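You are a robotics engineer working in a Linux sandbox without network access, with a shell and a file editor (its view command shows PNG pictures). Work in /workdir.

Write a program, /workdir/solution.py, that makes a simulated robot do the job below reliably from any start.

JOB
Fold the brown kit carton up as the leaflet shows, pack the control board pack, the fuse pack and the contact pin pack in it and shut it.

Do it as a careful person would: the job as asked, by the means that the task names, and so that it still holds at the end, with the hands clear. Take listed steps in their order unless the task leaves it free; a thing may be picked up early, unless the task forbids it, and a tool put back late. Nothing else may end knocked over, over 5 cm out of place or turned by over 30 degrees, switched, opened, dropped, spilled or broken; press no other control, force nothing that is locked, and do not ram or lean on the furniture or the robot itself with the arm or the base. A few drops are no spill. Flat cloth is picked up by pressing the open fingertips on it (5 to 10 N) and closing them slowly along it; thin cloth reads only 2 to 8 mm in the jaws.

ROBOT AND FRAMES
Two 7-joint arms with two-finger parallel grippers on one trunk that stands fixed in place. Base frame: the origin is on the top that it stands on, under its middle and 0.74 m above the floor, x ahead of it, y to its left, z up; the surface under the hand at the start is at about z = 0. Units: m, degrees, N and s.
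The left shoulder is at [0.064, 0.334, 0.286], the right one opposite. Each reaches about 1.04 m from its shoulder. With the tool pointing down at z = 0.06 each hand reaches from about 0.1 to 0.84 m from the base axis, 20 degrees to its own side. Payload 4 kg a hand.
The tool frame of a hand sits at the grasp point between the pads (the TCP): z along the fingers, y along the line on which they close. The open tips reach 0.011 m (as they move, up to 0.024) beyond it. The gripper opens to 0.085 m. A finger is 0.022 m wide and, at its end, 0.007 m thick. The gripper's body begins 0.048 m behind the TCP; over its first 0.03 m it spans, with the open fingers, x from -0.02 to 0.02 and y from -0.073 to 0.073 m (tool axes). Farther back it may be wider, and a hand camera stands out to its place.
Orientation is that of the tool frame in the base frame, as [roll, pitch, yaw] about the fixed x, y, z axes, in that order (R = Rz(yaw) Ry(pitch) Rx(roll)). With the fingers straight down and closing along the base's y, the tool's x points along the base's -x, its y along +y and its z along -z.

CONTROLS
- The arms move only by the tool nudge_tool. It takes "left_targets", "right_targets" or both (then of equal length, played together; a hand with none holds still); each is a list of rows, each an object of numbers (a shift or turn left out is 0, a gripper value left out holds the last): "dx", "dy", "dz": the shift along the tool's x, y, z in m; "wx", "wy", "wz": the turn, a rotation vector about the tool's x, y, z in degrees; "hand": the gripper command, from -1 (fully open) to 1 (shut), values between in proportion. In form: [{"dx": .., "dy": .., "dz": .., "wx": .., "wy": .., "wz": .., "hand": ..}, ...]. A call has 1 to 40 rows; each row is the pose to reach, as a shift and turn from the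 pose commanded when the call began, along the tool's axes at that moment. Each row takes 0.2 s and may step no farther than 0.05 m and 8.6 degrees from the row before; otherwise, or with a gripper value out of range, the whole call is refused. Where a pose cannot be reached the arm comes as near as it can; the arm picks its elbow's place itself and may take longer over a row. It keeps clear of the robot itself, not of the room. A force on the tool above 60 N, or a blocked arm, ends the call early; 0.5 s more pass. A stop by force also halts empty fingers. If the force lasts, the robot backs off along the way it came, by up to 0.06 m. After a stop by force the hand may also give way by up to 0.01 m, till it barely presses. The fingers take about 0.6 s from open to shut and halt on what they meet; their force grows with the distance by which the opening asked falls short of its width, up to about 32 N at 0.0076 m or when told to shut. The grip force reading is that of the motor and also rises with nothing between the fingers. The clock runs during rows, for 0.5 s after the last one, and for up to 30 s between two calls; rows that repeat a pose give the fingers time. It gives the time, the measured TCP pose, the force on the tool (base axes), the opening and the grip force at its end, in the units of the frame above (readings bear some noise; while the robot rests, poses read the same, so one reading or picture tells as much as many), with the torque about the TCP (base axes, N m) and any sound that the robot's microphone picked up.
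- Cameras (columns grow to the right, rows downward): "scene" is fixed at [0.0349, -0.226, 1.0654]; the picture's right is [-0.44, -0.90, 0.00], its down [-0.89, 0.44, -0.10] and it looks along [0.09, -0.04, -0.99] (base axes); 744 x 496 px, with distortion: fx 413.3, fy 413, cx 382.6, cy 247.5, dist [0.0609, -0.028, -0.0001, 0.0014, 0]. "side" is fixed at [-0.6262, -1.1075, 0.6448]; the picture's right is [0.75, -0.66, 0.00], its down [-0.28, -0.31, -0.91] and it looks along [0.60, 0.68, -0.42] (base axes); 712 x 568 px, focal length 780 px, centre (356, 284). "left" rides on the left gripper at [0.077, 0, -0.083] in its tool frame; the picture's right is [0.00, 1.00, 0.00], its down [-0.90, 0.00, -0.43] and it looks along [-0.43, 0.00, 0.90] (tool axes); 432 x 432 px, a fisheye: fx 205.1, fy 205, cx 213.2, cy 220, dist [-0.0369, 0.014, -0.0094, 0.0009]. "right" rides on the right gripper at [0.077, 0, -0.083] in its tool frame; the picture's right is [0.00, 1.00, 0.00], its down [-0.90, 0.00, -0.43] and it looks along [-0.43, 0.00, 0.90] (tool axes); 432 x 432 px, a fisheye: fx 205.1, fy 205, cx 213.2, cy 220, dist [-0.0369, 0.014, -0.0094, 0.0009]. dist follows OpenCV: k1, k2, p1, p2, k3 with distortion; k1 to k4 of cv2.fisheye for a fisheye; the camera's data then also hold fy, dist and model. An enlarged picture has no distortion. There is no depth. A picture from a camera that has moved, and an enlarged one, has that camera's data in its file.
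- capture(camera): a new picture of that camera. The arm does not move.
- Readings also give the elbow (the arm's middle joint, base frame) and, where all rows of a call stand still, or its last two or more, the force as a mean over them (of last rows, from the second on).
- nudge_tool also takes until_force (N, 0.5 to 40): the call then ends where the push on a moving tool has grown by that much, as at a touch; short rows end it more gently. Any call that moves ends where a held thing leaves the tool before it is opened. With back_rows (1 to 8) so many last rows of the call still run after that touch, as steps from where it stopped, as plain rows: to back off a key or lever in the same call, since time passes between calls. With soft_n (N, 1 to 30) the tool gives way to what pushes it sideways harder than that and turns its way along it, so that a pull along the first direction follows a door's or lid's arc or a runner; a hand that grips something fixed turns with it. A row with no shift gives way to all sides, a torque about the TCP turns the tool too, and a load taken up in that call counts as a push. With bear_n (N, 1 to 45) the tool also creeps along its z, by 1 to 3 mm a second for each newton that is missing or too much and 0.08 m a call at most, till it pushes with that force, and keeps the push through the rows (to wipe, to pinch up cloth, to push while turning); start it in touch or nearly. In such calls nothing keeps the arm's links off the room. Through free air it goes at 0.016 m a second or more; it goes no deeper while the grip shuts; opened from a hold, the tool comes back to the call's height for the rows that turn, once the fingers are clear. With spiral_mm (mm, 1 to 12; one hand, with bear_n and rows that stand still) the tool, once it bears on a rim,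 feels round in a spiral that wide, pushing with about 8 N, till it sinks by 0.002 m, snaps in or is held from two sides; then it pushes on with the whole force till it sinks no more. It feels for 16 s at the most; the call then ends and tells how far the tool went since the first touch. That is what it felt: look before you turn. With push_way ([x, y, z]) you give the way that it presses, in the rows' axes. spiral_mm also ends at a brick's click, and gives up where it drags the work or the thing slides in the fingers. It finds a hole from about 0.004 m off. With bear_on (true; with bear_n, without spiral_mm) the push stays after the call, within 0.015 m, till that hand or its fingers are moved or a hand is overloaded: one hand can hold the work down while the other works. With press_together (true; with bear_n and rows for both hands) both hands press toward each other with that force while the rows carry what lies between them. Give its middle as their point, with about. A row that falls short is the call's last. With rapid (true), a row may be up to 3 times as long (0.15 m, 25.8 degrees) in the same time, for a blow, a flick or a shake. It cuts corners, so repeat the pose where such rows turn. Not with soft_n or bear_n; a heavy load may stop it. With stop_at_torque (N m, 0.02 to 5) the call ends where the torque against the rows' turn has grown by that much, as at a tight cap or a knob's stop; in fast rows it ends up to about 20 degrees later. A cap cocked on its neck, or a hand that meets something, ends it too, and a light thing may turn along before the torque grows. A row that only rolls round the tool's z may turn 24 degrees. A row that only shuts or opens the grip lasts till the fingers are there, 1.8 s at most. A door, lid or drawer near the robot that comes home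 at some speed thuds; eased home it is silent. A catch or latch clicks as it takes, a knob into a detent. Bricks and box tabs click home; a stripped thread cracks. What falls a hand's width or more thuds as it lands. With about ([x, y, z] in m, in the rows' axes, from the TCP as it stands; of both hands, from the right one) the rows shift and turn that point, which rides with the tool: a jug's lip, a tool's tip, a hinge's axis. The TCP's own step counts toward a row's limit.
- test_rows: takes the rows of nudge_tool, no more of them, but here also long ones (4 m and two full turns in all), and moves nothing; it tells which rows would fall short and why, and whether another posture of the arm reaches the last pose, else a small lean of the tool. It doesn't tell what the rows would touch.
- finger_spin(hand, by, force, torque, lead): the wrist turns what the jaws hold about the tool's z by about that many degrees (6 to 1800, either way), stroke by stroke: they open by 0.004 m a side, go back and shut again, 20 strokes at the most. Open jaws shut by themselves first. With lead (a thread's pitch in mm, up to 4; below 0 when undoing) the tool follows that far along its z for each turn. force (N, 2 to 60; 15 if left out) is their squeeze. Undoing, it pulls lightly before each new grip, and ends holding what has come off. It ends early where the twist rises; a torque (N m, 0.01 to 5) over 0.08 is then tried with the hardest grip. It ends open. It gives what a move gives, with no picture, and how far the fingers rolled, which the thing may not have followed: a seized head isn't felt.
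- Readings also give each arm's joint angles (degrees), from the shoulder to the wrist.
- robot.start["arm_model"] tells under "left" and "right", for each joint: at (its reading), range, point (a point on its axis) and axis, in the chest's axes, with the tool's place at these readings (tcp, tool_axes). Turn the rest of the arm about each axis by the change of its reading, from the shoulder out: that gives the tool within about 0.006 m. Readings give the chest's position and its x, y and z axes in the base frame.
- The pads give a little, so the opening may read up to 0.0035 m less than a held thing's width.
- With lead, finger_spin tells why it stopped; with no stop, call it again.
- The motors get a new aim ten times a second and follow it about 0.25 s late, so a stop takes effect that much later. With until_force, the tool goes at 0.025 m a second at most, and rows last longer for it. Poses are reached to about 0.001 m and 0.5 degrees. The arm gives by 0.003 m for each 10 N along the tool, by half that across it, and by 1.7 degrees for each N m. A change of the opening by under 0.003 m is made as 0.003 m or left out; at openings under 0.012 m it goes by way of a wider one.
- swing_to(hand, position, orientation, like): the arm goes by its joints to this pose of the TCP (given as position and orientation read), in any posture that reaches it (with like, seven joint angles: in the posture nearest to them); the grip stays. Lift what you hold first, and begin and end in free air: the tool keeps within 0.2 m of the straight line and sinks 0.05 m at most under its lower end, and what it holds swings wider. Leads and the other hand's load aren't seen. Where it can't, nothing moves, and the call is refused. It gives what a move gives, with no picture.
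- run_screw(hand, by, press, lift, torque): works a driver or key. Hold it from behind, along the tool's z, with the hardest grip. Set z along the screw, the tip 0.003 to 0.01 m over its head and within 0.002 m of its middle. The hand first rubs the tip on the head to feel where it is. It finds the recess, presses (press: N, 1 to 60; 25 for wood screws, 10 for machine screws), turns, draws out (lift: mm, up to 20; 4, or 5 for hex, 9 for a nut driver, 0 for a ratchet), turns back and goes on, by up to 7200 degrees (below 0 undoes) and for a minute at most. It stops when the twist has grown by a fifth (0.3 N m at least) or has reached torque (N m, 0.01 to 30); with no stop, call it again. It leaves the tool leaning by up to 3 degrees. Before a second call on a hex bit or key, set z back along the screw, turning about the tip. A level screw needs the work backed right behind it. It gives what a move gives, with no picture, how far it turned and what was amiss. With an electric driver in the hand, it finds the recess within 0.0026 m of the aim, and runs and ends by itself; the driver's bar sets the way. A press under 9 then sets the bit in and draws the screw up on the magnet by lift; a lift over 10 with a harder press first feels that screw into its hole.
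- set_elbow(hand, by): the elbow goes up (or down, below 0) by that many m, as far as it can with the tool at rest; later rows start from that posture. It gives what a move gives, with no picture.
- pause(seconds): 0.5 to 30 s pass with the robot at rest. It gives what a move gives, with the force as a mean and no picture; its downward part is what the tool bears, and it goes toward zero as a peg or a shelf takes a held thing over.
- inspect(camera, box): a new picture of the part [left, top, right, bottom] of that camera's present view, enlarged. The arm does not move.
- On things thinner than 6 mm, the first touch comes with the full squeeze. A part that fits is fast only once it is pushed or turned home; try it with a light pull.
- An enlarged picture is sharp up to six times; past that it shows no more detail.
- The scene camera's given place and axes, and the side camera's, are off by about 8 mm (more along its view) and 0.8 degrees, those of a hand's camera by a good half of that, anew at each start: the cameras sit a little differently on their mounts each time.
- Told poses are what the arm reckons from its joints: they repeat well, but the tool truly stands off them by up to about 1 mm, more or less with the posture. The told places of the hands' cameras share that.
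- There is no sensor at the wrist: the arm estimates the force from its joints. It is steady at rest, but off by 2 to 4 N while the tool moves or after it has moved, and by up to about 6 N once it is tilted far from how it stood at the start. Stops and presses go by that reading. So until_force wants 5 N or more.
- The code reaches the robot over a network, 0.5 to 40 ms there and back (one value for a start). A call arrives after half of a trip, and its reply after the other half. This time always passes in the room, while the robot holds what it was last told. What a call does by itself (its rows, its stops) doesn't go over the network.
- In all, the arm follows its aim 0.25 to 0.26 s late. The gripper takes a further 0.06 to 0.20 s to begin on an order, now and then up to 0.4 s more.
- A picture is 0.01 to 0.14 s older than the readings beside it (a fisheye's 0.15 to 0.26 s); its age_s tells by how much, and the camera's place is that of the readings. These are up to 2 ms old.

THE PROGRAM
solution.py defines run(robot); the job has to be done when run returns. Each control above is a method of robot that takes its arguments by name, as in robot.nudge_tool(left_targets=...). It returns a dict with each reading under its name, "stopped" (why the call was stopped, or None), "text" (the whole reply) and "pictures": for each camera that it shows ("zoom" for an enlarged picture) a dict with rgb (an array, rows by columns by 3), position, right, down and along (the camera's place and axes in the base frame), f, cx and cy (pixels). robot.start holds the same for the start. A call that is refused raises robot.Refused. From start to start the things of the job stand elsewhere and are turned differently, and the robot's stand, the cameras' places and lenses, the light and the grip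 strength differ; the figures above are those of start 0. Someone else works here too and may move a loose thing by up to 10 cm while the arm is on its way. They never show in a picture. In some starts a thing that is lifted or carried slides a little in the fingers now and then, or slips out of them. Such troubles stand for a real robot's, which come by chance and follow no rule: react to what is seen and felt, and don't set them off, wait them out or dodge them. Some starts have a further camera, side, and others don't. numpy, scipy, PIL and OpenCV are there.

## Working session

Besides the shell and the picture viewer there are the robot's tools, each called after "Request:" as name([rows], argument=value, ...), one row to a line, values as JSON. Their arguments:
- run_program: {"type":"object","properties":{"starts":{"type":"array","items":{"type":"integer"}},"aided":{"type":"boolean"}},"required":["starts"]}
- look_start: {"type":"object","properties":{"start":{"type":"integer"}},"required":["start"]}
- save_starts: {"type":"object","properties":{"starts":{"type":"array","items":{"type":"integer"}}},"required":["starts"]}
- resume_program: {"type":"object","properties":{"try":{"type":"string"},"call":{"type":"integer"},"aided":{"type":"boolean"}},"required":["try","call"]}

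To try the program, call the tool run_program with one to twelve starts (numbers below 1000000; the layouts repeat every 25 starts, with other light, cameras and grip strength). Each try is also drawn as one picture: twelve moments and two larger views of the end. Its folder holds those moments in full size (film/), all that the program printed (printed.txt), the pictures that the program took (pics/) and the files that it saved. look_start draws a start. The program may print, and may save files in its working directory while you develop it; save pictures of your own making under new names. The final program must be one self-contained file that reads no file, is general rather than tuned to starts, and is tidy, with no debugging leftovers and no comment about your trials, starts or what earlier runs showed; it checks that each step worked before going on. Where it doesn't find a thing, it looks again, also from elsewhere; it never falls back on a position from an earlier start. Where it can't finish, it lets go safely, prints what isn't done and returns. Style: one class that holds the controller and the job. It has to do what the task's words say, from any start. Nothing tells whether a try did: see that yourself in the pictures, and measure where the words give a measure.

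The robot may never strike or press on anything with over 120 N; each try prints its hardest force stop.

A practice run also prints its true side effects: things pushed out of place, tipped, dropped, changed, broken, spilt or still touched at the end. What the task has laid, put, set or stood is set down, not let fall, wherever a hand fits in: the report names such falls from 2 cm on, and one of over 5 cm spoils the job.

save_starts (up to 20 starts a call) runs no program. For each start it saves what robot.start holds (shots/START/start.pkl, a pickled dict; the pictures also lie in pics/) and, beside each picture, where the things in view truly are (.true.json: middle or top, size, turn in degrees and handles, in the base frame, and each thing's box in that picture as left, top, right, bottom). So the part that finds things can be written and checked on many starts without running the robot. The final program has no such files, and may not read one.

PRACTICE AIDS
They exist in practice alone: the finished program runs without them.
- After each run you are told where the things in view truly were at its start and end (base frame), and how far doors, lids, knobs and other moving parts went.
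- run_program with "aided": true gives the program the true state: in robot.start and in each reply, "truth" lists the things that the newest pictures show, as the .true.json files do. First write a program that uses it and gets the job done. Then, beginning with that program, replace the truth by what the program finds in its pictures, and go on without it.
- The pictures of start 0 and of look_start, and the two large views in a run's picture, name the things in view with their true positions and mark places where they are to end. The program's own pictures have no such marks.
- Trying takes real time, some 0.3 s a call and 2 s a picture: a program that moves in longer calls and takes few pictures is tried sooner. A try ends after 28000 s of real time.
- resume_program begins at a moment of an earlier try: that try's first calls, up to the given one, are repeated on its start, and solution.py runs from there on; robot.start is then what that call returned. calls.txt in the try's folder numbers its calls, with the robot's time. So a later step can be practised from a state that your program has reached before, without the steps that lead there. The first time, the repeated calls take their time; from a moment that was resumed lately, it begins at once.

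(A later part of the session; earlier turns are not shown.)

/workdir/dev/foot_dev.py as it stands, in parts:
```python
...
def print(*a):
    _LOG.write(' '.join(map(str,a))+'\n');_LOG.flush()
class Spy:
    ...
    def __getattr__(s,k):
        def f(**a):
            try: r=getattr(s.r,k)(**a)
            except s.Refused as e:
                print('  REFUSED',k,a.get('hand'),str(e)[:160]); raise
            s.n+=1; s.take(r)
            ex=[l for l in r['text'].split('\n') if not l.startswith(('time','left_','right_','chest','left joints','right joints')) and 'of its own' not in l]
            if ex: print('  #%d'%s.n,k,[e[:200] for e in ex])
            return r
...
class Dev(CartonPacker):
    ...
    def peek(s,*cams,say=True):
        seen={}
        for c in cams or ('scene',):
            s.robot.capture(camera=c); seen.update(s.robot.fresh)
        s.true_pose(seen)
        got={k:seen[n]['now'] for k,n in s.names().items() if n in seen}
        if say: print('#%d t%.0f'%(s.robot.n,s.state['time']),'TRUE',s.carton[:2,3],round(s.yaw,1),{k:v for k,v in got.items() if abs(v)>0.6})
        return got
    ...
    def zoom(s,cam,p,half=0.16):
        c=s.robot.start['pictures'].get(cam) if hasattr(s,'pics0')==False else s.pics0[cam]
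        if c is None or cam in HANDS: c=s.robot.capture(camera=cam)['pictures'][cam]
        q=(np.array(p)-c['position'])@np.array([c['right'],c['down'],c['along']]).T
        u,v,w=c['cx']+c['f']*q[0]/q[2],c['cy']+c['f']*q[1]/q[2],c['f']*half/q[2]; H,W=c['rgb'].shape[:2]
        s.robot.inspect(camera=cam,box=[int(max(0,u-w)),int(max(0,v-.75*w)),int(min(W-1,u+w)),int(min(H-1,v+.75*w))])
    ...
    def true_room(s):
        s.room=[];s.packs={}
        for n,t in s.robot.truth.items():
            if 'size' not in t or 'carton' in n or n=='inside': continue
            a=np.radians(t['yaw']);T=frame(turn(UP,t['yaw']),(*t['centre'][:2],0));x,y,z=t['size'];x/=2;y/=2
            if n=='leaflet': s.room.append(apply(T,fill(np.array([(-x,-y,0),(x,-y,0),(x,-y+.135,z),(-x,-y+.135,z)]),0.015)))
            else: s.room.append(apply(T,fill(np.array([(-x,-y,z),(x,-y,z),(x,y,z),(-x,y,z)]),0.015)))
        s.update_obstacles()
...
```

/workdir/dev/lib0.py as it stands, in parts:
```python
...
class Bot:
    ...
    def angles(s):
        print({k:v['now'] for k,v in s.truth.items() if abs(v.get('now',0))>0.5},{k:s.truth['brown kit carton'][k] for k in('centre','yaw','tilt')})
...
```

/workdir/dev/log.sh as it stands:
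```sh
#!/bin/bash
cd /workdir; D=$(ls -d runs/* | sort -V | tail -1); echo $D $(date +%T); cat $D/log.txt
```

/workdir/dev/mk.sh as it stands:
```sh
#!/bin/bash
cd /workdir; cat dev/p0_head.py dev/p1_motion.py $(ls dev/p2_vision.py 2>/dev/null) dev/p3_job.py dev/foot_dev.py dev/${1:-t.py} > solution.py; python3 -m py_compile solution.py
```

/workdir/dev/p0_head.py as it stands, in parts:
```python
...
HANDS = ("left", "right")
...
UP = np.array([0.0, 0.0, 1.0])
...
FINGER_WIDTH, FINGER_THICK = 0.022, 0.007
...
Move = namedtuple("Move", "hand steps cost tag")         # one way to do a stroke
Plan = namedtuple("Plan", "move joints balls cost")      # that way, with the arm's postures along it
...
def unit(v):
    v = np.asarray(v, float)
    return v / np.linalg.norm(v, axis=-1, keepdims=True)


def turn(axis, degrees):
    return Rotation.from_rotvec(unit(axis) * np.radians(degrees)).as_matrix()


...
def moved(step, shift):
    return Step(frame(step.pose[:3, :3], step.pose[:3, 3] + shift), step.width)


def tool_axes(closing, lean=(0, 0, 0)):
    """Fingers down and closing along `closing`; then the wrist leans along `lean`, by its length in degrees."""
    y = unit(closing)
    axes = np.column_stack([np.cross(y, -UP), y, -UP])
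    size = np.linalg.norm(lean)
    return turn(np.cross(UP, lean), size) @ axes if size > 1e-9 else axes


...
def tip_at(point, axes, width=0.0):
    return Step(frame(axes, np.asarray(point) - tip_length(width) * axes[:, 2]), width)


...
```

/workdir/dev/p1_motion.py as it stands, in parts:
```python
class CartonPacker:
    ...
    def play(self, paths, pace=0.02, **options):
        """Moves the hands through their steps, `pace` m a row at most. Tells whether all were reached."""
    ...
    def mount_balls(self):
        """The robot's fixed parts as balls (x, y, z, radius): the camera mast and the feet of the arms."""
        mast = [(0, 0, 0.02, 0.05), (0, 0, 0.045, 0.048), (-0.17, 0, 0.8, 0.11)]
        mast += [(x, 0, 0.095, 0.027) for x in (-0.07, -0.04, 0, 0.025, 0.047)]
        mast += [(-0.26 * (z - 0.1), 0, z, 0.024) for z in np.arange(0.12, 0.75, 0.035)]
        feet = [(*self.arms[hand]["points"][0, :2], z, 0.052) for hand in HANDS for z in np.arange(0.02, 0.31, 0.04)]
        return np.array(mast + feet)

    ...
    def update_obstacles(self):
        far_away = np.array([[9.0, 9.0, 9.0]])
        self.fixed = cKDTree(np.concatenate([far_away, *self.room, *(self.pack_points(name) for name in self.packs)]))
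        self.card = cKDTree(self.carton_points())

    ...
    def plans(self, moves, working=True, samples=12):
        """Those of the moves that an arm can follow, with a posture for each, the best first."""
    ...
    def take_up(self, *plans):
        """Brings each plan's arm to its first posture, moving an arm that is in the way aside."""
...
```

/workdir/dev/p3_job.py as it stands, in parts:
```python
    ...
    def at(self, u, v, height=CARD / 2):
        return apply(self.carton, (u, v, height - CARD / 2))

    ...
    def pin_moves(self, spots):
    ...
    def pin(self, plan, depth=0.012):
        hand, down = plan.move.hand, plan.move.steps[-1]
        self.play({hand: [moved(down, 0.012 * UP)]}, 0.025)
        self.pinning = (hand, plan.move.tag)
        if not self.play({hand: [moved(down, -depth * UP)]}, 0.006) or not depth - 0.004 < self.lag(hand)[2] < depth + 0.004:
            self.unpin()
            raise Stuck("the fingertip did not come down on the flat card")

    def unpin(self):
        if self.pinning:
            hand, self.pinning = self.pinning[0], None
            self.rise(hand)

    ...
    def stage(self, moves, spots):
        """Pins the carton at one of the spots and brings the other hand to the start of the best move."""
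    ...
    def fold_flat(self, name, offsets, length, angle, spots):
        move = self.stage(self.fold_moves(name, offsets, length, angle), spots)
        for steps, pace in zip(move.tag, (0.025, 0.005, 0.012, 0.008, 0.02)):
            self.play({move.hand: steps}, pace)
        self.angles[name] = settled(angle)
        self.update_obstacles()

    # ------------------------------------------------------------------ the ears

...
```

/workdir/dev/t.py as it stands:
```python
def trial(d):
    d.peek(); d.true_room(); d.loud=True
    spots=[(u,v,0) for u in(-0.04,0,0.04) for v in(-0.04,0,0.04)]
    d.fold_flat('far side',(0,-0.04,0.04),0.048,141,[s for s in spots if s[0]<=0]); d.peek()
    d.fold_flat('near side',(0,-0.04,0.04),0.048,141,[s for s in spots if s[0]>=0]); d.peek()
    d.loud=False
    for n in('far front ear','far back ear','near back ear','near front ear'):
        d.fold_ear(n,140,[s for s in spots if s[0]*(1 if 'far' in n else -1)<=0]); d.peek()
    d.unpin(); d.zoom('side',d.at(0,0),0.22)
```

View /workdir/runs/014_start5/film.png

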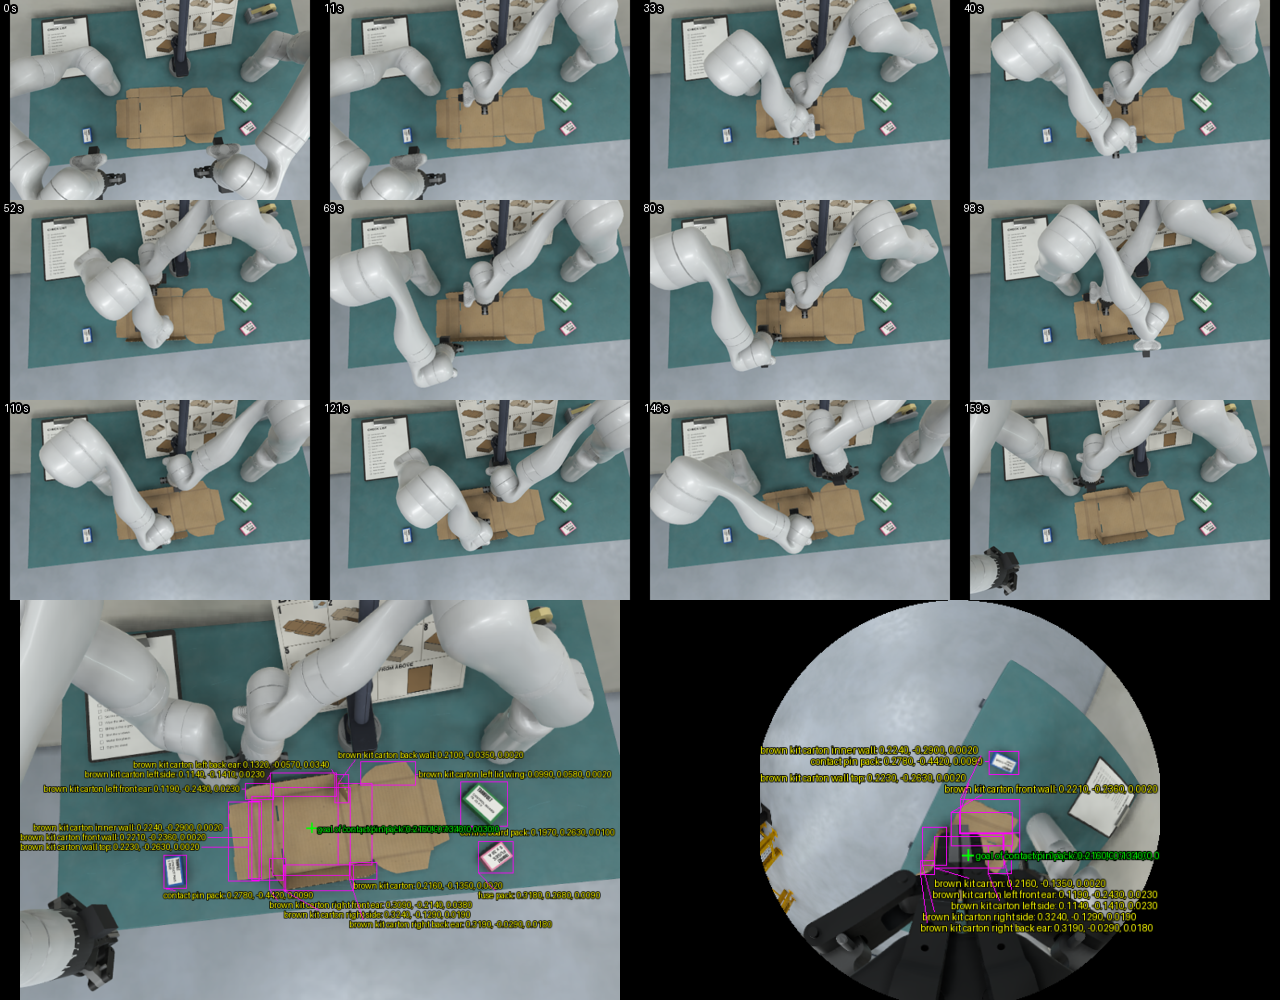

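```bash
cd /workdir && sed -n 33,70p runs/014_start5/calls.txt | cut -c1-260
```

```text
33 80.1 s capture
34 83.5 s nudge_tool
35 85.0 s swing_to
36 87.3 s swing_to
37 88.5 s nudge_tool
38 89.8 s nudge_tool
39 91.3 s nudge_tool
40 95.8 s nudge_tool
41 98.2 s nudge_tool
42 98.2 s capture
43 101.5 s nudge_tool
44 103.4 s swing_to
45 107.4 s swing_to
46 110.0 s swing_to
47 111.1 s nudge_tool
48 112.5 s nudge_tool
49 114.1 s nudge_tool
50 118.6 s nudge_tool
51 120.8 s nudge_tool
52 120.8 s capture
53 124.5 s nudge_tool
54 126.6 s swing_to
55 128.6 s swing_to
56 129.6 s swing_to
57 130.4 s swing_to
58 131.2 s swing_to
59 132.1 s swing_to
60 132.8 s swing_to
61 133.6 s swing_to
62 136.8 s swing_to
63 140.6 s swing_to
64 145.7 s swing_to
65 147.6 s swing_to
66 148.8 s swing_to
67 149.8 s swing_to
68 150.7 s swing_to
69 151.6 s swing_to
70 152.3 s swing_to
```

```bash
cd /workdir && python3 - <<'E'
p='dev/p1_motion.py';s=open(p).read()
s=s.replace("z, 0.052) for hand","z, 0.066) for hand")
open(p,'w').write(s)
p='dev/p3_job.py';s=open(p).read()
i=s.index("    # ------------------------------------------------------------------ the ears")
s=s[:i]+'''    # ------------------------------------------------------------------ dragging

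    def drag(self, shift, spots):
        shift = np.r_[shift, 0.0]
        moves = [Move(m.hand, [moved(m.steps[0], shift), *(moved(m.steps[1], k * shift) for k in (1, 0.66, 0.33, 0)), m.steps[0]][::-1], m.cost, m.tag)
                 for m in self.pin_moves(spots)]
        plan = self.plans(moves)[0]
        self.unpin()
        self.take_up(plan)
        hand, down = plan.move.hand, plan.move.steps[1]
        self.pin(Plan(Move(hand, [down], 0, plan.move.tag), None, None, 0), 0.008)
        self.play({hand: [moved(self.aim[hand], shift + 0.003 * unit(shift))]}, 0.012)
        self.play({hand: [moved(self.aim[hand], -0.003 * unit(shift))]}, 0.012)
        self.unpin()
        self.carton[:3, 3] += shift
        self.update_obstacles()

    # ------------------------------------------------------------------ the ears

    def ear_moves(self, name, gap):
        moves = []
        crease, out, up = self.crease(name)
        inward = unit(up - UP * up[2])
        hinge = crease + unit(np.cross(out, up)) * np.sign(np.cross(out, up)[2]) * 0.002
        width = 0.058
        for hand, sign, slant in product(HANDS, (1, -1), (0, -14, 14)):
            axes, arc = tool_axes(sign * inward, slant * out), []
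            for degrees in np.linspace(-35, 125, 18):
                fold = turn(np.cross(out, inward), degrees)
                point, push = hinge + 0.034 * fold @ out, fold @ inward
                finger = point - 0.002 * push - np.clip(push @ out / 0.3, -1, 1) * FINGER_WIDTH / 2 * out - np.clip(push @ inward / 0.3, -1, 1) * FINGER_THICK / 2 * inward
                arc.append(tip_at(finger - (width + FINGER_THICK) / 2 * inward, axes, width))
            middle = hinge - 0.038 * out
            pinch = [tip_at(middle + (w / 2 - 0.0015 - max(0, w - 0.02) * 0.25) * inward, axes, w) for w in np.linspace(0.05, gap, 6)]
            release = [tip_at(middle + 0.008 * inward, axes, 0.04)]
            parts = [[moved(arc[0], 0.08 * UP), arc[0]], arc + pinch + pinch[-1:] * 3, release + [moved(release[-1], 0.07 * UP)]]
            moves.append(Move(hand, sum(parts, []), (slant / 24) ** 2, parts))
        return moves

    def fold_ear(self, name, gap, spots):
        move = self.stage(self.ear_moves(name, gap), spots)
        for steps, pace in zip(move.tag, (0.025, 0.015, 0.02)):
            self.play({move.hand: steps}, pace)
        self.angles[name] = 88
        self.update_obstacles()

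    def pack_points(self, name):
        return self.packs[name]

'''
open(p,'w').write(s)
p='dev/foot_dev.py';s=open(p).read()
s=s.replace("        if say: print(","        s.angles.update(got); s.update_obstacles()\n        if say: print(")
open(p,'w').write(s)
open('dev/t.py','w').write('''def trial(d):
    d.peek(); d.true_room()
    spots=[(u,v,0) for u in(-0.04,0,0.04) for v in(-0.04,0,0.04)]
    d.drag(np.array([0.25,-0.02])-d.carton[:2,3],spots); d.peek()
    d.fold_flat('far side',(0,-0.04,0.04),0.048,168,[s for s in spots if s[0]<0]); d.peek('scene','side')
    d.fold_flat('near side',(0,-0.04,0.04),0.048,172,[s for s in spots if s[0]>0]); d.peek('scene','side')
    d.loud=True
    for n,g in zip(('far front ear','far back ear','near back ear','near front ear'),(0.012,0.012,0.008,0.008)):
        d.fold_ear(n,g,[s for s in spots if s[0]*(1 if 'far' in n else -1)<=0]); d.peek('scene','side')
    d.unpin(); d.zoom('side',d.at(0,0),0.22)
''')
E
dev/mk.sh; cat dev/fake.py; python3 dev/fake.py 5; cat log.txt | cut -c1-200
```

```text
# offline stand-in: kinematics only, for checking the planner
import sys,os; sys.path.insert(0,'/workdir/dev'); os.chdir('/tmp')
from common import *
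src=open('/workdir/solution.py').read(); G={}; exec(compile(src,'solution.py','exec'),G); globals().update({k:v for k,v in G.items() if k not in('print','project','run')})
import builtins; G['print']=builtins.print
class Fake:
    class Refused(Exception): pass
    def __init__(s,i):
        s.start=start(i); s.T=truth(i); s.start['truth']=s.tr(); s.k=CartonPacker(s); s.q={h:s.k.joints(h) for h in HANDS}; s.cmd={h:s.k.aim[h].pose for h in HANDS}; s.w={h:.085 for h in HANDS}; s.t=0
    def tr(s): return [dict(t) for t in s.T.values()]
    def reply(s,text=''):
        r=dict(stopped=None,text=text,time=s.t,truth=s.tr(),pictures=s.start['pictures'])
        for h in HANDS:
            T=s.cmd[h].copy(); low=tip_of(Step(T,s.w[h]))[2]+tip_corner(T[:3,:3],-UP)[2]
            if low<-0.004: T[2,3]+=0.003-low
            r.update({h+'_position':T[:3,3].tolist(),h+'_orientation':Rotation.from_matrix(T[:3,:3]).as_euler('xyz',degrees=True).tolist(),h+'_force':[0,0,0],h+'_grip_width':s.w[h],h+'_joint angles':np.degrees(s.q[h]).round(1).tolist()})
        return r
    def nudge_tool(s,**a):
        text=''
        for h in HANDS:
            C=s.cmd[h]
            for r in a.get(h+'_targets',[]):
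                T=C@frame(Rotation.from_rotvec([r['wx'],r['wy'],r['wz']],degrees=True).as_matrix(),[r['dx'],r['dy'],r['dz']])
                q,m=s.k.inverse(h,s.q[h][None],T[None],4); s.q[h]=q[0]; s.cmd[h]=T; s.w[h]=(1-r['hand'])/2*WIDE
                if m[0]>0.003: text='out of reach'; break
        s.t+=0.5+0.2*max(len(a.get(h+'_targets',[])) for h in HANDS)
        return s.reply(text)
    def swing_to(s,hand,position,orientation,like):
        s.t+=0.7+np.abs(np.radians(like)-s.q[hand]).max(); s.q[hand]=np.radians(like); s.cmd[hand]=s.k.forward(hand,s.q[hand])[0]; return s.reply()
    def capture(s,**a): return s.reply()
    inspect=pause=capture
if __name__=='__main__':
    G['run'](Fake(int(sys.argv[1])))
  #1 capture ['']
#1 t0 TRUE [ 0.2236 -0.1342] -3.1 {}
  #2 nudge_tool ['']
  #3 swing_to ['']
  #4 nudge_tool ['']
  #5 nudge_tool ['']
  #6 nudge_tool ['']
  #7 nudge_tool ['']
  #8 nudge_tool ['']
  #9 capture ['']
#9 t9 TRUE [ 0.2236 -0.1342] -3.1 {}
  #10 swing_to ['']
  #11 nudge_tool ['']
  #12 swing_to ['']
  #13 nudge_tool ['']
  #14 nudge_tool ['']
#14 stage right [0.0, 0.0, -1.0, 1.0, -0.0, 0.0] [ 34.  27.  -2. 113.   2.  40.  50.] pin ('left', (-0.04, -0.04)) [0.19, -0.19, -0.96, 0.0, 1.0, -0.0] F [0, 0, 0] 3s
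  #15 nudge_tool ['']
  #16 nudge_tool ['']
  #17 nudge_tool ['']
  #18 nudge_tool ['']
  #19 nudge_tool ['']
  #20 capture ['']
  #21 capture ['']
#21 t32 TRUE [ 0.2236 -0.1342] -3.1 {}
  #22 nudge_tool ['']
  #23 swing_to ['']
  #24 swing_to ['']
  #25 nudge_tool ['']
  #26 nudge_tool ['']
#26 stage left [0.0, 0.0, -1.0, 0.0, 1.0, 0.0] [ 88.  33.  -1. 101.   1.  46.  93.] pin ('right', (0.04, 0.04)) [-0.28, 0.0, -0.96, 1.0, -0.0, -0.0] F [0, 0, 0] 2s
  #27 nudge_tool ['']
  #28 nudge_tool ['']
  #29 nudge_tool ['']
  #30 nudge_tool ['']
  #31 nudge_tool ['']
  #32 capture ['']
  #33 capture ['']
#33 t54 TRUE [ 0.2236 -0.1342] -3.1 {}
Traceback (most recent call last):
  File "solution.py", line 737, in run
    try: trial(d)
         ~~~~~^^^
  File "solution.py", line 749, in trial
    d.fold_ear(n,g,[s for s in spots if s[0]*(1 if 'far' in n else -1)<=0]); d.peek('scene','side')
    ~~~~~~~~~~^^^^^^^^^^^^^^^^^^^^^^^^^^^^^^^^^^^^^^^^^^^^^^^^^^^^^^^^^^^^^
  File "solution.py", line 649, in fold_ear
    move = self.stage(self.ear_moves(name, gap), spots)
  File "solution.py", line 723, in stage
    t=_t.time(); m=super().stage(moves,spots)
                   ~~~~~~~~~~~~~^^^^^^^^^^^^^
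  File "solution.py", line 549, in stage
    plans = self.plans(moves)
  File "solution.py", line 365, in plans
    joints, miss = self.inverse(hand, track[:, -1], poses[which, k], 5 if k else 18)
                   ~~~~~~~~~~~~^^^^^^^^^^^^^^^^^^^^^^^^^^^^^^^^^^^^^^^^^^^^^^^^^^^^^
  File "solution.py", line 275, in inverse
    spin = Rotation.from_matrix(goals[:, :3, :3] @ pose[:, :3, :3].transpose(0, 2, 1)).as_rotvec()
           ~~~~~~~~~~~~~~~~~~~~^^^^^^^^^^^^^^^^^^^^^^^^^^^^^^^^^^^^^^^^^^^^^^^^^^^^^^^
  File "scipy/spatial/transform/_rotation.pyx", line 1159, in scipy.spatial.transform._rotation.Rotation.from_matrix
numpy.linalg.LinAlgError: SVD did not converge
solution.py:83: RuntimeWarning: invalid value encountered in divide
  return v / np.linalg.norm(v, axis=-1, keepdims=True)
numpy/linalg/_linalg.py:2431: RuntimeWarning: invalid value encountered in det
  r = _umath_linalg.det(a, signature=signature)
cat: log.txt: No such file or directory
```

```bash
cd /workdir && python3 - <<'E'
p='dev/foot_dev.py';s=open(p).read()
s=s.replace("        seen={}\n        for c in cams","        seen={}\n        if hasattr(s.robot.r,'tr') and s.robot.n>1: return {}\n        for c in cams")
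s=s.replace("            if ex: print(","            ex=[e for e in ex if e and e!='taken']\n            if ex: print(")
open(p,'w').write(s)
E
dev/mk.sh; time python3 dev/fake.py 5 | cut -c1-200 | grep -v ' tip '
```

```text
#1 t0 TRUE [ 0.2236 -0.1342] -3.1 {}
#13 stage right [0.0, 0.0, -1.0, 1.0, -0.0, 0.0] [ 36.  30.  -1. 106.   1.  44.  49.] pin ('left', (-0.04, 0.04)) [-0.0, -0.0, -1.0, -0.0, 1.0, -0.0] F [0, 0, 0] 2s
#24 stage left [0.0, 0.21, -0.98, 0.0, 1.0, 0.0] [ 86.  32.  -1. 103.   2.  56.  95.] pin ('right', (0.04, 0.04)) [0.0, 0.28, -0.96, 1.0, -0.0, -0.0] F [0, 0, 0] 2s
#37 stage right [0.0, 0.0, -1.0, -1.0, 0.0, 0.0] [  30.   26.   -3.  111.    2.   43. -128.] pin ('left', (-0.04, 0.04)) [0.0, 0.0, -1.0, -0.0, 1.0, -0.0] F [0, 0, 0] 2s
#47 stage right [0.0, 0.0, -1.0, -1.0, 0.0, 0.0] [  50.   38.    2.   86.   -2.   55. -140.] pin ('left', (-0.04, -0.04)) [0.28, -0.0, -0.96, -0.0, 1.0, -0.0] F [0, 0, 0] 2s
#56 stage right [0.0, 0.0, -1.0, -1.0, 0.0, 0.0] [ 101.   28.   25.  110.  -16.   46. -161.] pin ('left', (0, -0.04)) [-0.28, -0.0, -0.96, -1.0, -0.0, 0.0] F [0, 0, 0] 2s
#68 stage left [0.0, 0.0, -1.0, -1.0, 0.0, 0.0] [ 86.  29.   1. 105.  -1.  46.   9.] pin ('right', (0.04, 0.04)) [-0.19, -0.19, -0.96, -1.0, 0.0, 0.0] F [0, 0, 0] 2s
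real	0m17.483s
user	0m19.050s
sys	0m1.948s
```

Request:
run_program(starts=[5], aided=true)

```text
start 5: the program ran to its end; ended at 190 s after 132 calls; force stops 0; side effects: none; picture: runs/015_start5/film.png
truly, at the start (base frame, m): brown kit carton middle [0.224, -0.134, 0.002], turned -3.0 degrees; control board pack middle [0.197, 0.263, 0.01], turned 39.0 degrees; brown kit carton inside top [0.224, -0.132, 0.003], turned -3.0 degrees; fuse pack middle [0.318, 0.268, 0.009], turned -61.0 degrees; contact pin pack middle [0.278, -0.442, 0.009], turned 5.0 degrees; brown kit carton right lid wing middle [0.34, 0.059, 0.002], turned to 0.0 degrees (shut 90.0, open 0.0); brown kit carton right back ear middle [0.344, -0.04, 0.002], turned to 0.0 degrees (shut 90.0, open 0.0); brown kit carton right front ear middle [0.333, -0.243, 0.002], turned to -0.0 degrees (shut 90.0, open 0.0); brown kit carton right side middle [0.339, -0.14, 0.002], turned to 0.0 degrees (shut 90.0, open 0.0); brown kit carton lid middle [0.234, 0.062, 0.002], turned to 0.0 degrees (shut 90.0, open 0.0); brown kit carton back wall middle [0.229, -0.034, 0.002], turned to -0.0 degrees (shut 90.0, open 0.0); brown kit carton lid flap middle [0.239, 0.153, 0.002], turned to 0.0 degrees (shut 90.0, open 0.0); brown kit carton inner wall middle [0.215, -0.289, 0.002], turned to 0.0 degrees (shut 90.0, open 0.0); brown kit carton wall top middle [0.217, -0.262, 0.002], turned to -0.0 degrees (shut 90.0, open 0.0); brown kit carton front wall middle [0.218, -0.235, 0.002], turned to -0.0 degrees (shut 90.0, open 0.0); brown kit carton left lid wing middle [0.129, 0.071, 0.002], turned to 0.0 degrees (shut 90.0, open 0.0)
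truly, at the end (base frame, m): brown kit carton middle [0.255, -0.046, 0.002], turned 3.0 degrees; control board pack middle [0.2, 0.298, 0.01], turned 18.0 degrees; brown kit carton inside top [0.255, -0.045, 0.003], turned 3.0 degrees; fuse pack middle [0.325, 0.278, 0.009], turned -60.0 degrees; contact pin pack middle [0.278, -0.442, 0.009], turned 5.0 degrees; brown kit carton right back ear middle [0.322, 0.033, 0.031], turned to 86.1 degrees (shut 90.0, open 0.0); brown kit carton right side middle [0.352, -0.04, 0.025], turned to 76.2 degrees (shut 90.0, open 0.0); brown kit carton left side middle [0.14, -0.053, 0.002], turned to 0.2 degrees (shut 90.0, open 0.0); brown kit carton back wall middle [0.249, 0.054, 0.002], turned to 0.1 degrees (shut 90.0, open 0.0); brown kit carton left back ear middle [0.134, 0.047, 0.002], turned to 0.4 degrees (shut 90.0, open 0.0); brown kit carton left front ear middle [0.146, -0.155, 0.002], turned to 0.3 degrees (shut 90.0, open 0.0); brown kit carton front wall middle [0.261, -0.147, 0.002], turned to 0.1 degrees (shut 90.0, open 0.0); brown kit carton lid middle [0.244, 0.15, 0.002], turned to -0.2 degrees (shut 90.0, open 0.0); brown kit carton right front ear middle [0.365, -0.142, 0.023], turned to -13.8 degrees (shut 90.0, open 0.0); brown kit carton right lid wing middle [0.349, 0.159, 0.002], turned to 0.0 degrees (shut 90.0, open 0.0); brown kit carton wall top middle [0.263, -0.174, 0.002], turned to -0.0 degrees (shut 90.0, open 0.0)
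truly, parts that move: brown kit carton right lid wing turns from 90 (shut) to 0 (open) degrees: 0 at the start, 0 to 0 on the way, 0 at the end; brown kit carton right back ear turns from 90 (shut) to 0 (open) degrees: 0 at the start, -29.3 to 167.1 on the way, 86.1 at the end; brown kit carton right front ear turns from 90 (shut) to 0 (open) degrees: -0 at the start, -29.3 to 0.4 on the way, -13.8 at the end; brown kit carton right side turns from 90 (shut) to 0 (open) degrees: 0 at the start, 0 to 148.4 on the way, 76.2 at the end; brown kit carton lid turns from 90 (shut) to 0 (open) degrees: 0 at the start, -0.4 to 0 on the way, -0.2 at the end; brown kit carton back wall turns from 90 (shut) to 0 (open) degrees: -0 at the start, -0 to 0.4 on the way, 0.1 at the end; brown kit carton lid flap turns from 90 (shut) to 0 (open) degrees: 0 at the start, 0 to 0 on the way, 0 at the end; brown kit carton inner wall turns from 90 (shut) to 0 (open) degrees: 0 at the start, 0 to 0 on the way, -0 at the end
```

```bash
cd /workdir && dev/log.sh | uniq | cut -c1-250
```

```text
runs/015_start5 08:37:44
#1 t0 TRUE [ 0.2236 -0.1342] -3.1 {}
#13 stage right [0.0, 0.0, -1.0, 1.0, -0.0, 0.0] [ 35.  30.  -3. 106.   2.  44.  48.] pin ('left', (-0.04, 0.04)) [-0.0, -0.0, -1.0, -0.0, 1.0, -0.0] F [-2.3, 5.7, 31.7] 14s
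  REFUSED swing_to right it found no way there; nothing moved
#26 stage left [0.0, 0.21, -0.98, 0.0, 1.0, 0.0] [ 86.  32.  -1. 103.   3.  56.  95.] pin ('right', (0.04, 0.04)) [0.0, 0.28, -0.96, 1.0, -0.0, -0.0] F [-4.5, -4.4, 25.3] 19s
  #32 t76 r tip [40.  50.5 90.6] lag [-0.  -0.1  0.6] F [ 1.  1. -1.] w 0.0 
  REFUSED swing_to left it found no way there; nothing moved
  #41 t94 l tip [-40.1  39.9  14.6] lag [-0.  -0.  -0.4] F [ 1. -0.  2.] w 0.0 
  #42 t96 l tip [-39.9  39.8   2.7] lag [ 0.2 -0.1 11.7] F [-2.  5. 31.] w 0.0 
#42 stage right [0.0, 0.0, -1.0, -1.0, 0.0, 0.0] [  32.   26.   -1.  111.    1.   43. -127.] pin ('left', (-0.04, 0.04)) [0.0, 0.0, -1.0, -0.0, 1.0, -0.0] F [-2.2, 4.7, 31.4] 26s
  #43 t98 r tip [150.7 -87.9  29.9] lag [0.9 1.  1.1] F [1. 1. 2.] w 0.0612 
  #44 t104 r tip [ 88.6 -35.5  28.4] lag [ 0.4 -0.2  0.4] F [ 1.  2. -1.] w 0.0123 
  #45 t105 r tip [ 84.7 -34.9  98.5] lag [-0.1  0.4  0.4] F [-1. -0. -1.] w 0.0408 
  #46 t108 l tip [-40.4  40.6  90.1] lag [-0.3  0.7  0.1] F [ 0. -2. -0.] w 0.0 
  #51 t116 l tip [-29.5 -40.2  17.3] lag [-0.1 -0.2 -0.7] F [-1. -1.  1.] w 0.0 
  #52 t117 l tip [-29.2 -40.2   5.6] lag [ 0.2 -0.2 11.6] F [-2.  6. 28.] w 0.0 
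#52 stage right [0.0, 0.0, -1.0, -1.0, 0.0, 0.0] [  50.   39.    2.   86.   -2.   56. -140.] pin ('left', (-0.04, -0.04)) [0.28, 0.0, -0.96, -0.0, 1.0, -0.0] F [-1.7, 5.7, 28.3] 12s
  #53 t118 r tip [150.2  89.3  27.9] lag [ 0.4  0.4 -0.2] F [1. 1. 0.] w 0.0585 
  #54 t125 r tip [88.3 35.4 28. ] lag [0.1 0.2 0. ] F [-0.  0. -1.] w 0.0105 
  #55 t126 r tip [85.  34.8 98.3] lag [ 0.2 -0.5  0.2] F [ 0.  0. -1.] w 0.0405 
  #56 t129 l tip [-29.3 -39.5  90.5] lag [0.1 0.5 0.5] F [-0. -1.  1.] w 0.0 
  REFUSED swing_to left it found no way there; nothing moved
  #65 t150 l tip [ -6.9 -40.2  16.4] lag [-0.1 -0.2 -0.5] F [ 1. -1. -1.] w 0.0 
  #66 t151 l tip [ -6.7 -40.2   3.1] lag [ 0.1 -0.2 10.2] F [-1.  6. 21.] w 0.0 
#66 stage right [0.0, 0.0, -1.0, -1.0, 0.0, 0.0] [ 101.   28.   24.  110.  -16.   46. -161.] pin ('left', (0, -0.04)) [-0.28, -0.0, -0.96, -1.0, -0.0, 0.0] F [-0.5, 5.7, 21.2] 34s
  #67 t152 r tip [-148.8   88.8   27.7] lag [ 0.  -0.1 -0.4] F [-0. -0. -1.] w 0.0585 
  #68 t159 r tip [-89.4  35.8  27.7] lag [-0.2  0.5 -0.3] F [ 0.  1. -0.] w 0.0075 
  #69 t160 r tip [-82.9  35.1  97.8] lag [ 0.7 -0.2 -0.3] F [-0.  1.  0.] w 0.0405 
  #70 t163 l tip [ -6.9 -39.7  90. ] lag [-0.3  0.3  0. ] F [ 0.  1. -1.] w 0.0 
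  REFUSED swing_to right it found no way there; nothing moved
  #78 t178 r tip [33.5 28.6 17.8] lag [ 0.2 -0.7 -0.7] F [-1.  1.  0.] w 0.0 
  #79 t179 r tip [33.5 29.3  4.8] lag [ 0.1 -0.  10.3] F [-1. -4. 23.] w 0.0 
#79 stage left [0.0, 0.0, -1.0, -1.0, 0.0, 0.0] [ 84.  29.  -2. 105.   1.  46.   7.] pin ('right', (0.04, 0.04)) [-0.19, -0.19, -0.96, -1.0, 0.0, 0.0] F [-1.6, -3.6, 23.3] 26s
  #80 t181 l tip [-148.8  -89.2   27.2] lag [ 0.1 -0.2 -0.7] F [ 1. -0.  0.] w 0.0576 
  #81 t187 l tip [-89.  -35.1  27.6] lag [ 0.2  0.3 -0.4] F [ 0. -1.  0.] w 0.0075 
  #82 t189 l tip [-83.7 -35.7  98.8] lag [ 0.  -0.3  0.8] F [ 1. -1.  0.] w 0.0399 
  #83 t190 r tip [33.2 29.6 90.1] lag [-0.3  0.2  0.1] F [-0.  1. -1.] w 0.0 
```

```bash
cd /workdir && sed -i "s/hasattr(s.robot.r,'tr')/type(s.robot.r).__name__=='Fake'/" dev/foot_dev.py && cat > dev/t.py <<'E'
def trial(d):
    d.peek(); d.true_room()
    spots=[(u,v,0) for u in(-0.04,0,0.04) for v in(-0.04,0,0.04)]
    d.loud=True
    d.drag(np.array([0.255,-0.085])-d.carton[:2,3],spots); d.peek()
    d.fold_flat('far side',(0,-0.04,0.04),0.048,168,[s for s in spots if s[0]<0]); d.peek('scene','side')
    d.fold_flat('near side',(0,-0.04,0.04),0.048,174,[s for s in spots if s[0]>0]); d.peek('scene','side')
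    d.loud=False
    for n,g in zip(('far front ear','far back ear','near back ear','near front ear'),(0.012,0.012,0.008,0.008)):
        d.fold_ear(n,g,[s for s in spots if s[0]*(1 if 'far' in n else -1)<=0]); d.peek('scene','side')
    d.unpin(); d.zoom('side',d.at(0,0),0.22)
E
dev/mk.sh
```

```text
(no output)
```

Request:
run_program(starts=[5], aided=true)

```text
start 5: the program ran to its end; ended at 112 s after 84 calls; force stops 0; side effects: kit is still touched; picture: runs/016_start5/film.png
truly, at the start (base frame, m): brown kit carton middle [0.224, -0.134, 0.002], turned -3.0 degrees; control board pack middle [0.197, 0.263, 0.01], turned 39.0 degrees; brown kit carton inside top [0.224, -0.132, 0.003], turned -3.0 degrees; fuse pack middle [0.318, 0.268, 0.009], turned -61.0 degrees; contact pin pack middle [0.278, -0.442, 0.009], turned 5.0 degrees; brown kit carton right lid wing middle [0.34, 0.059, 0.002], turned to 0.0 degrees (shut 90.0, open 0.0); brown kit carton right back ear middle [0.344, -0.04, 0.002], turned to 0.0 degrees (shut 90.0, open 0.0); brown kit carton right front ear middle [0.333, -0.243, 0.002], turned to -0.0 degrees (shut 90.0, open 0.0); brown kit carton right side middle [0.339, -0.14, 0.002], turned to 0.0 degrees (shut 90.0, open 0.0); brown kit carton lid middle [0.234, 0.062, 0.002], turned to 0.0 degrees (shut 90.0, open 0.0); brown kit carton back wall middle [0.229, -0.034, 0.002], turned to -0.0 degrees (shut 90.0, open 0.0); brown kit carton lid flap middle [0.239, 0.153, 0.002], turned to 0.0 degrees (shut 90.0, open 0.0); brown kit carton inner wall middle [0.215, -0.289, 0.002], turned to 0.0 degrees (shut 90.0, open 0.0); brown kit carton wall top middle [0.217, -0.262, 0.002], turned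 to -0.0 degrees (shut 90.0, open 0.0); brown kit carton front wall middle [0.218, -0.235, 0.002], turned to -0.0 degrees (shut 90.0, open 0.0); brown kit carton left lid wing middle [0.129, 0.071, 0.002], turned to 0.0 degrees (shut 90.0, open 0.0)
truly, at the end (base frame, m): brown kit carton middle [0.24, -0.108, 0.002], turned 1.0 degrees; control board pack middle [0.197, 0.263, 0.01], turned 39.0 degrees; brown kit carton inside top [0.24, -0.107, 0.003], turned 1.0 degrees; fuse pack middle [0.318, 0.268, 0.009], turned -61.0 degrees; contact pin pack middle [0.278, -0.442, 0.009], turned 5.0 degrees; brown kit carton front wall middle [0.242, -0.209, 0.002], turned to 0.1 degrees (shut 90.0, open 0.0); brown kit carton left side middle [0.144, -0.11, 0.025], turned to 80.0 degrees (shut 90.0, open 0.0); brown kit carton left front ear middle [0.133, -0.21, 0.023], turned to -27.2 degrees (shut 90.0, open 0.0); brown kit carton wall top middle [0.242, -0.236, 0.002], turned to -0.0 degrees (shut 90.0, open 0.0); brown kit carton right side middle [0.355, -0.106, 0.007], turned to 12.9 degrees (shut 90.0, open 0.0); brown kit carton right back ear middle [0.352, -0.005, 0.007], turned to -0.8 degrees (shut 90.0, open 0.0); brown kit carton inner wall middle [0.243, -0.263, 0.002], turned to -0.0 degrees (shut 90.0, open 0.0); brown kit carton back wall middle [0.237, -0.007, 0.002], turned to 0.0 degrees (shut 90.0, open 0.0); brown kit carton left back ear middle [0.129, -0.014, 0.023], turned to -28.4 degrees (shut 90.0, open 0.0); brown kit carton right front ear middle [0.356, -0.208, 0.008], turned to 2.7 degrees (shut 90.0, open 0.0); brown kit carton right lid wing middle [0.34, 0.093, 0.002], turned to 0.0 degrees (shut 90.0, open 0.0)
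truly, parts that move: brown kit carton right lid wing turns from 90 (shut) to 0 (open) degrees: 0 at the start, 0 to 0 on the way, 0 at the end; brown kit carton right back ear turns from 90 (shut) to 0 (open) degrees: 0 at the start, -0.8 to 0.2 on the way, -0.8 at the end; brown kit carton right front ear turns from 90 (shut) to 0 (open) degrees: -0 at the start, -0.6 to 2.7 on the way, 2.7 at the end; brown kit carton right side turns from 90 (shut) to 0 (open) degrees: 0 at the start, 0 to 19.8 on the way, 12.9 at the end; brown kit carton lid turns from 90 (shut) to 0 (open) degrees: 0 at the start, -0.2 to 0 on the way, -0.1 at the end; brown kit carton back wall turns from 90 (shut) to 0 (open) degrees: -0 at the start, -0 to 0.2 on the way, 0 at the end; brown kit carton lid flap turns from 90 (shut) to 0 (open) degrees: 0 at the start, 0 to 0 on the way, 0 at the end; brown kit carton inner wall turns from 90 (shut) to 0 (open) degrees: 0 at the start, 0 to 0 on the way, -0 at the end
```

```bash
cd /workdir && dev/log.sh | uniq | cut -c1-250
```

```text
runs/016_start5 08:42:08
#1 t0 TRUE [ 0.2236 -0.1342] -3.1 {}
  #4 t9 l tip [39.6 -0.2 14.8] lag [-0.4 -0.2 -0.2] F [ 0. -1.  0.] w 0.0 
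  #5 t11 l tip [39.8  0.2  2.9] lag [-0.2  0.2  7.9] F [-2.  5. 16.] w 0.0 
  #6 t12 l tip [69.1 46.5  3. ] lag [-1.  -6.6  8. ] F [-3. -5. 14.] w 0.0 
  #7 t13 l tip [69.2 46.5  2.9] lag [ 0.5 -4.1  7.9] F [-1. -2. 15.] w 0.0 
  #8 t14 l tip [67.8 51.2 90.3] lag [-0.8  0.3  0.3] F [-0. -0. -0.] w 0.0 
#9 t14 TRUE [ 0.2502 -0.1008] -0.8 {}
  #13 t25 l tip [-40.3  40.3  15. ] lag [-0.2  0.3  0. ] F [ 0. -0.  1.] w 0.0 
  #14 t27 l tip [-40.2  40.5   2.6] lag [-0.1  0.6 11.6] F [-1.  6. 28.] w 0.0 
#14 stage right [0.0, 0.0, -1.0, 1.0, 0.0, 0.0] [ 24.  27.  -6. 113.   4.  40.  57.] pin ('left', (-0.04, 0.04)) [0.0, 0.0, -1.0, -0.0, 1.0, 0.0] F [-1.3, 5.8, 27.9] 17s
  #15 t28 r tip [154.5 -40.1  11. ] lag [-0.1 -0.1 -0.5] F [ 0. -1. -0.] w 0.0 
  #16 t33 r tip [123.8 -39.3  31.6] lag [0.  0.7 0.4] F [ 1.  0. -1.] w 0.0 
  #17 t35 r tip [156.3 -40.1   5.3] lag [-0.2 -0.  -0.2] F [ 0.  0. -0.] w 0.0 
  #18 t41 r tip [ 59.7 -39.8  11.2] lag [ 0.   0.3 -0.1] F [0. 1. 0.] w 0.0 
  #19 t43 r tip [108.8 -40.3 100.5] lag [-0.1 -0.3  0.1] F [ 0.  1. -1.] w 0.0 
#21 t43 TRUE [ 0.2496 -0.1016] -1.0 {'far side': 10.3}
  #22 t46 l tip [-39.8  41.1  90. ] lag [-0.1  0.5  0. ] F [ 1. -1. -1.] w 0.0 
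  REFUSED swing_to right it found no way there; nothing moved
  #27 t52 r tip [33.1 39.8 16.8] lag [-0.1 -0.2 -0.1] F [0. 1. 0.] w 0.0 
  #28 t54 r tip [33.1 40.   2.8] lag [-0.1  0.   9.9] F [-2. -2. 26.] w 0.0 
#28 stage left [0.0, 0.0, -1.0, -0.0, 1.0, 0.0] [ 85.  30.  -1. 106.   0.  44.  95.] pin ('right', (0.04, 0.04)) [-0.28, 0.0, -0.96, 1.0, -0.0, -0.0] F [-2.0, -2.2, 25.6] 17s
  #29 t55 l tip [-158.2    0.5   11.3] lag [ 0.4  0.4 -0.2] F [-0. -0.  1.] w 0.0 
  #30 t60 l tip [-135.6    0.1   32. ] lag [-7.4  0.   0.8] F [-11.  -0.   4.] w 0.0 
  #31 t62 l tip [-161.     0.4    5.2] lag [-0.4  0.4 -0.3] F [ 0. -1.  0.] w 0.0 
  #32 t67 l tip [-66.5  -0.2  21.7] lag [-3.6 -0.2 14.5] F [-8.  7. 30.] w 0.0 
  #33 t70 l tip [-109.9   -0.   101.6] lag [ 0.3 -0.   0.7] F [ 0. -0.  0.] w 0.0 
#35 t70 TRUE [ 0.2532 -0.1008] -0.8 {'far side': 10.3, 'near side': 80.4, 'near front ear': -29.0, 'near back ear': -29.0}
  REFUSED swing_to left it found no way there; nothing moved
#43 stage right [0.0, 0.0, -1.0, 1.0, -0.0, 0.0] [ 15.  28.  -8. 113.   6.  39.  63.] pin ('left', (-0.04, 0.04)) [-0.0, -0.0, -1.0, -0.0, 1.0, -0.0] F [-3.1, 5.5, 28.0] 18s
#48 t91 TRUE [ 0.2472 -0.1054] -2.9 {'far side': 12.1, 'far front ear': 2.5, 'near side': 80.0, 'near front ear': -27.4, 'near back ear': -28.7}
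#55 stage right [0.0, 0.0, -1.0, 1.0, -0.0, 0.0] [39. 36. -0. 97.  0. 48. 47.] pin ('left', (-0.04, -0.04)) [0.19, -0.19, -0.96, 0.0, 1.0, -0.0] F [-1.5, 6.6, 22.3] 16s
#60 t112 TRUE [ 0.2396 -0.1082] 1.1 {'far side': 12.9, 'far front ear': 2.7, 'far back ear': -0.8, 'near side': 80.0, 'near front ear': -27.2, 'near back ear': -28.4}
STUCK the two hands cannot both reach the carton
```

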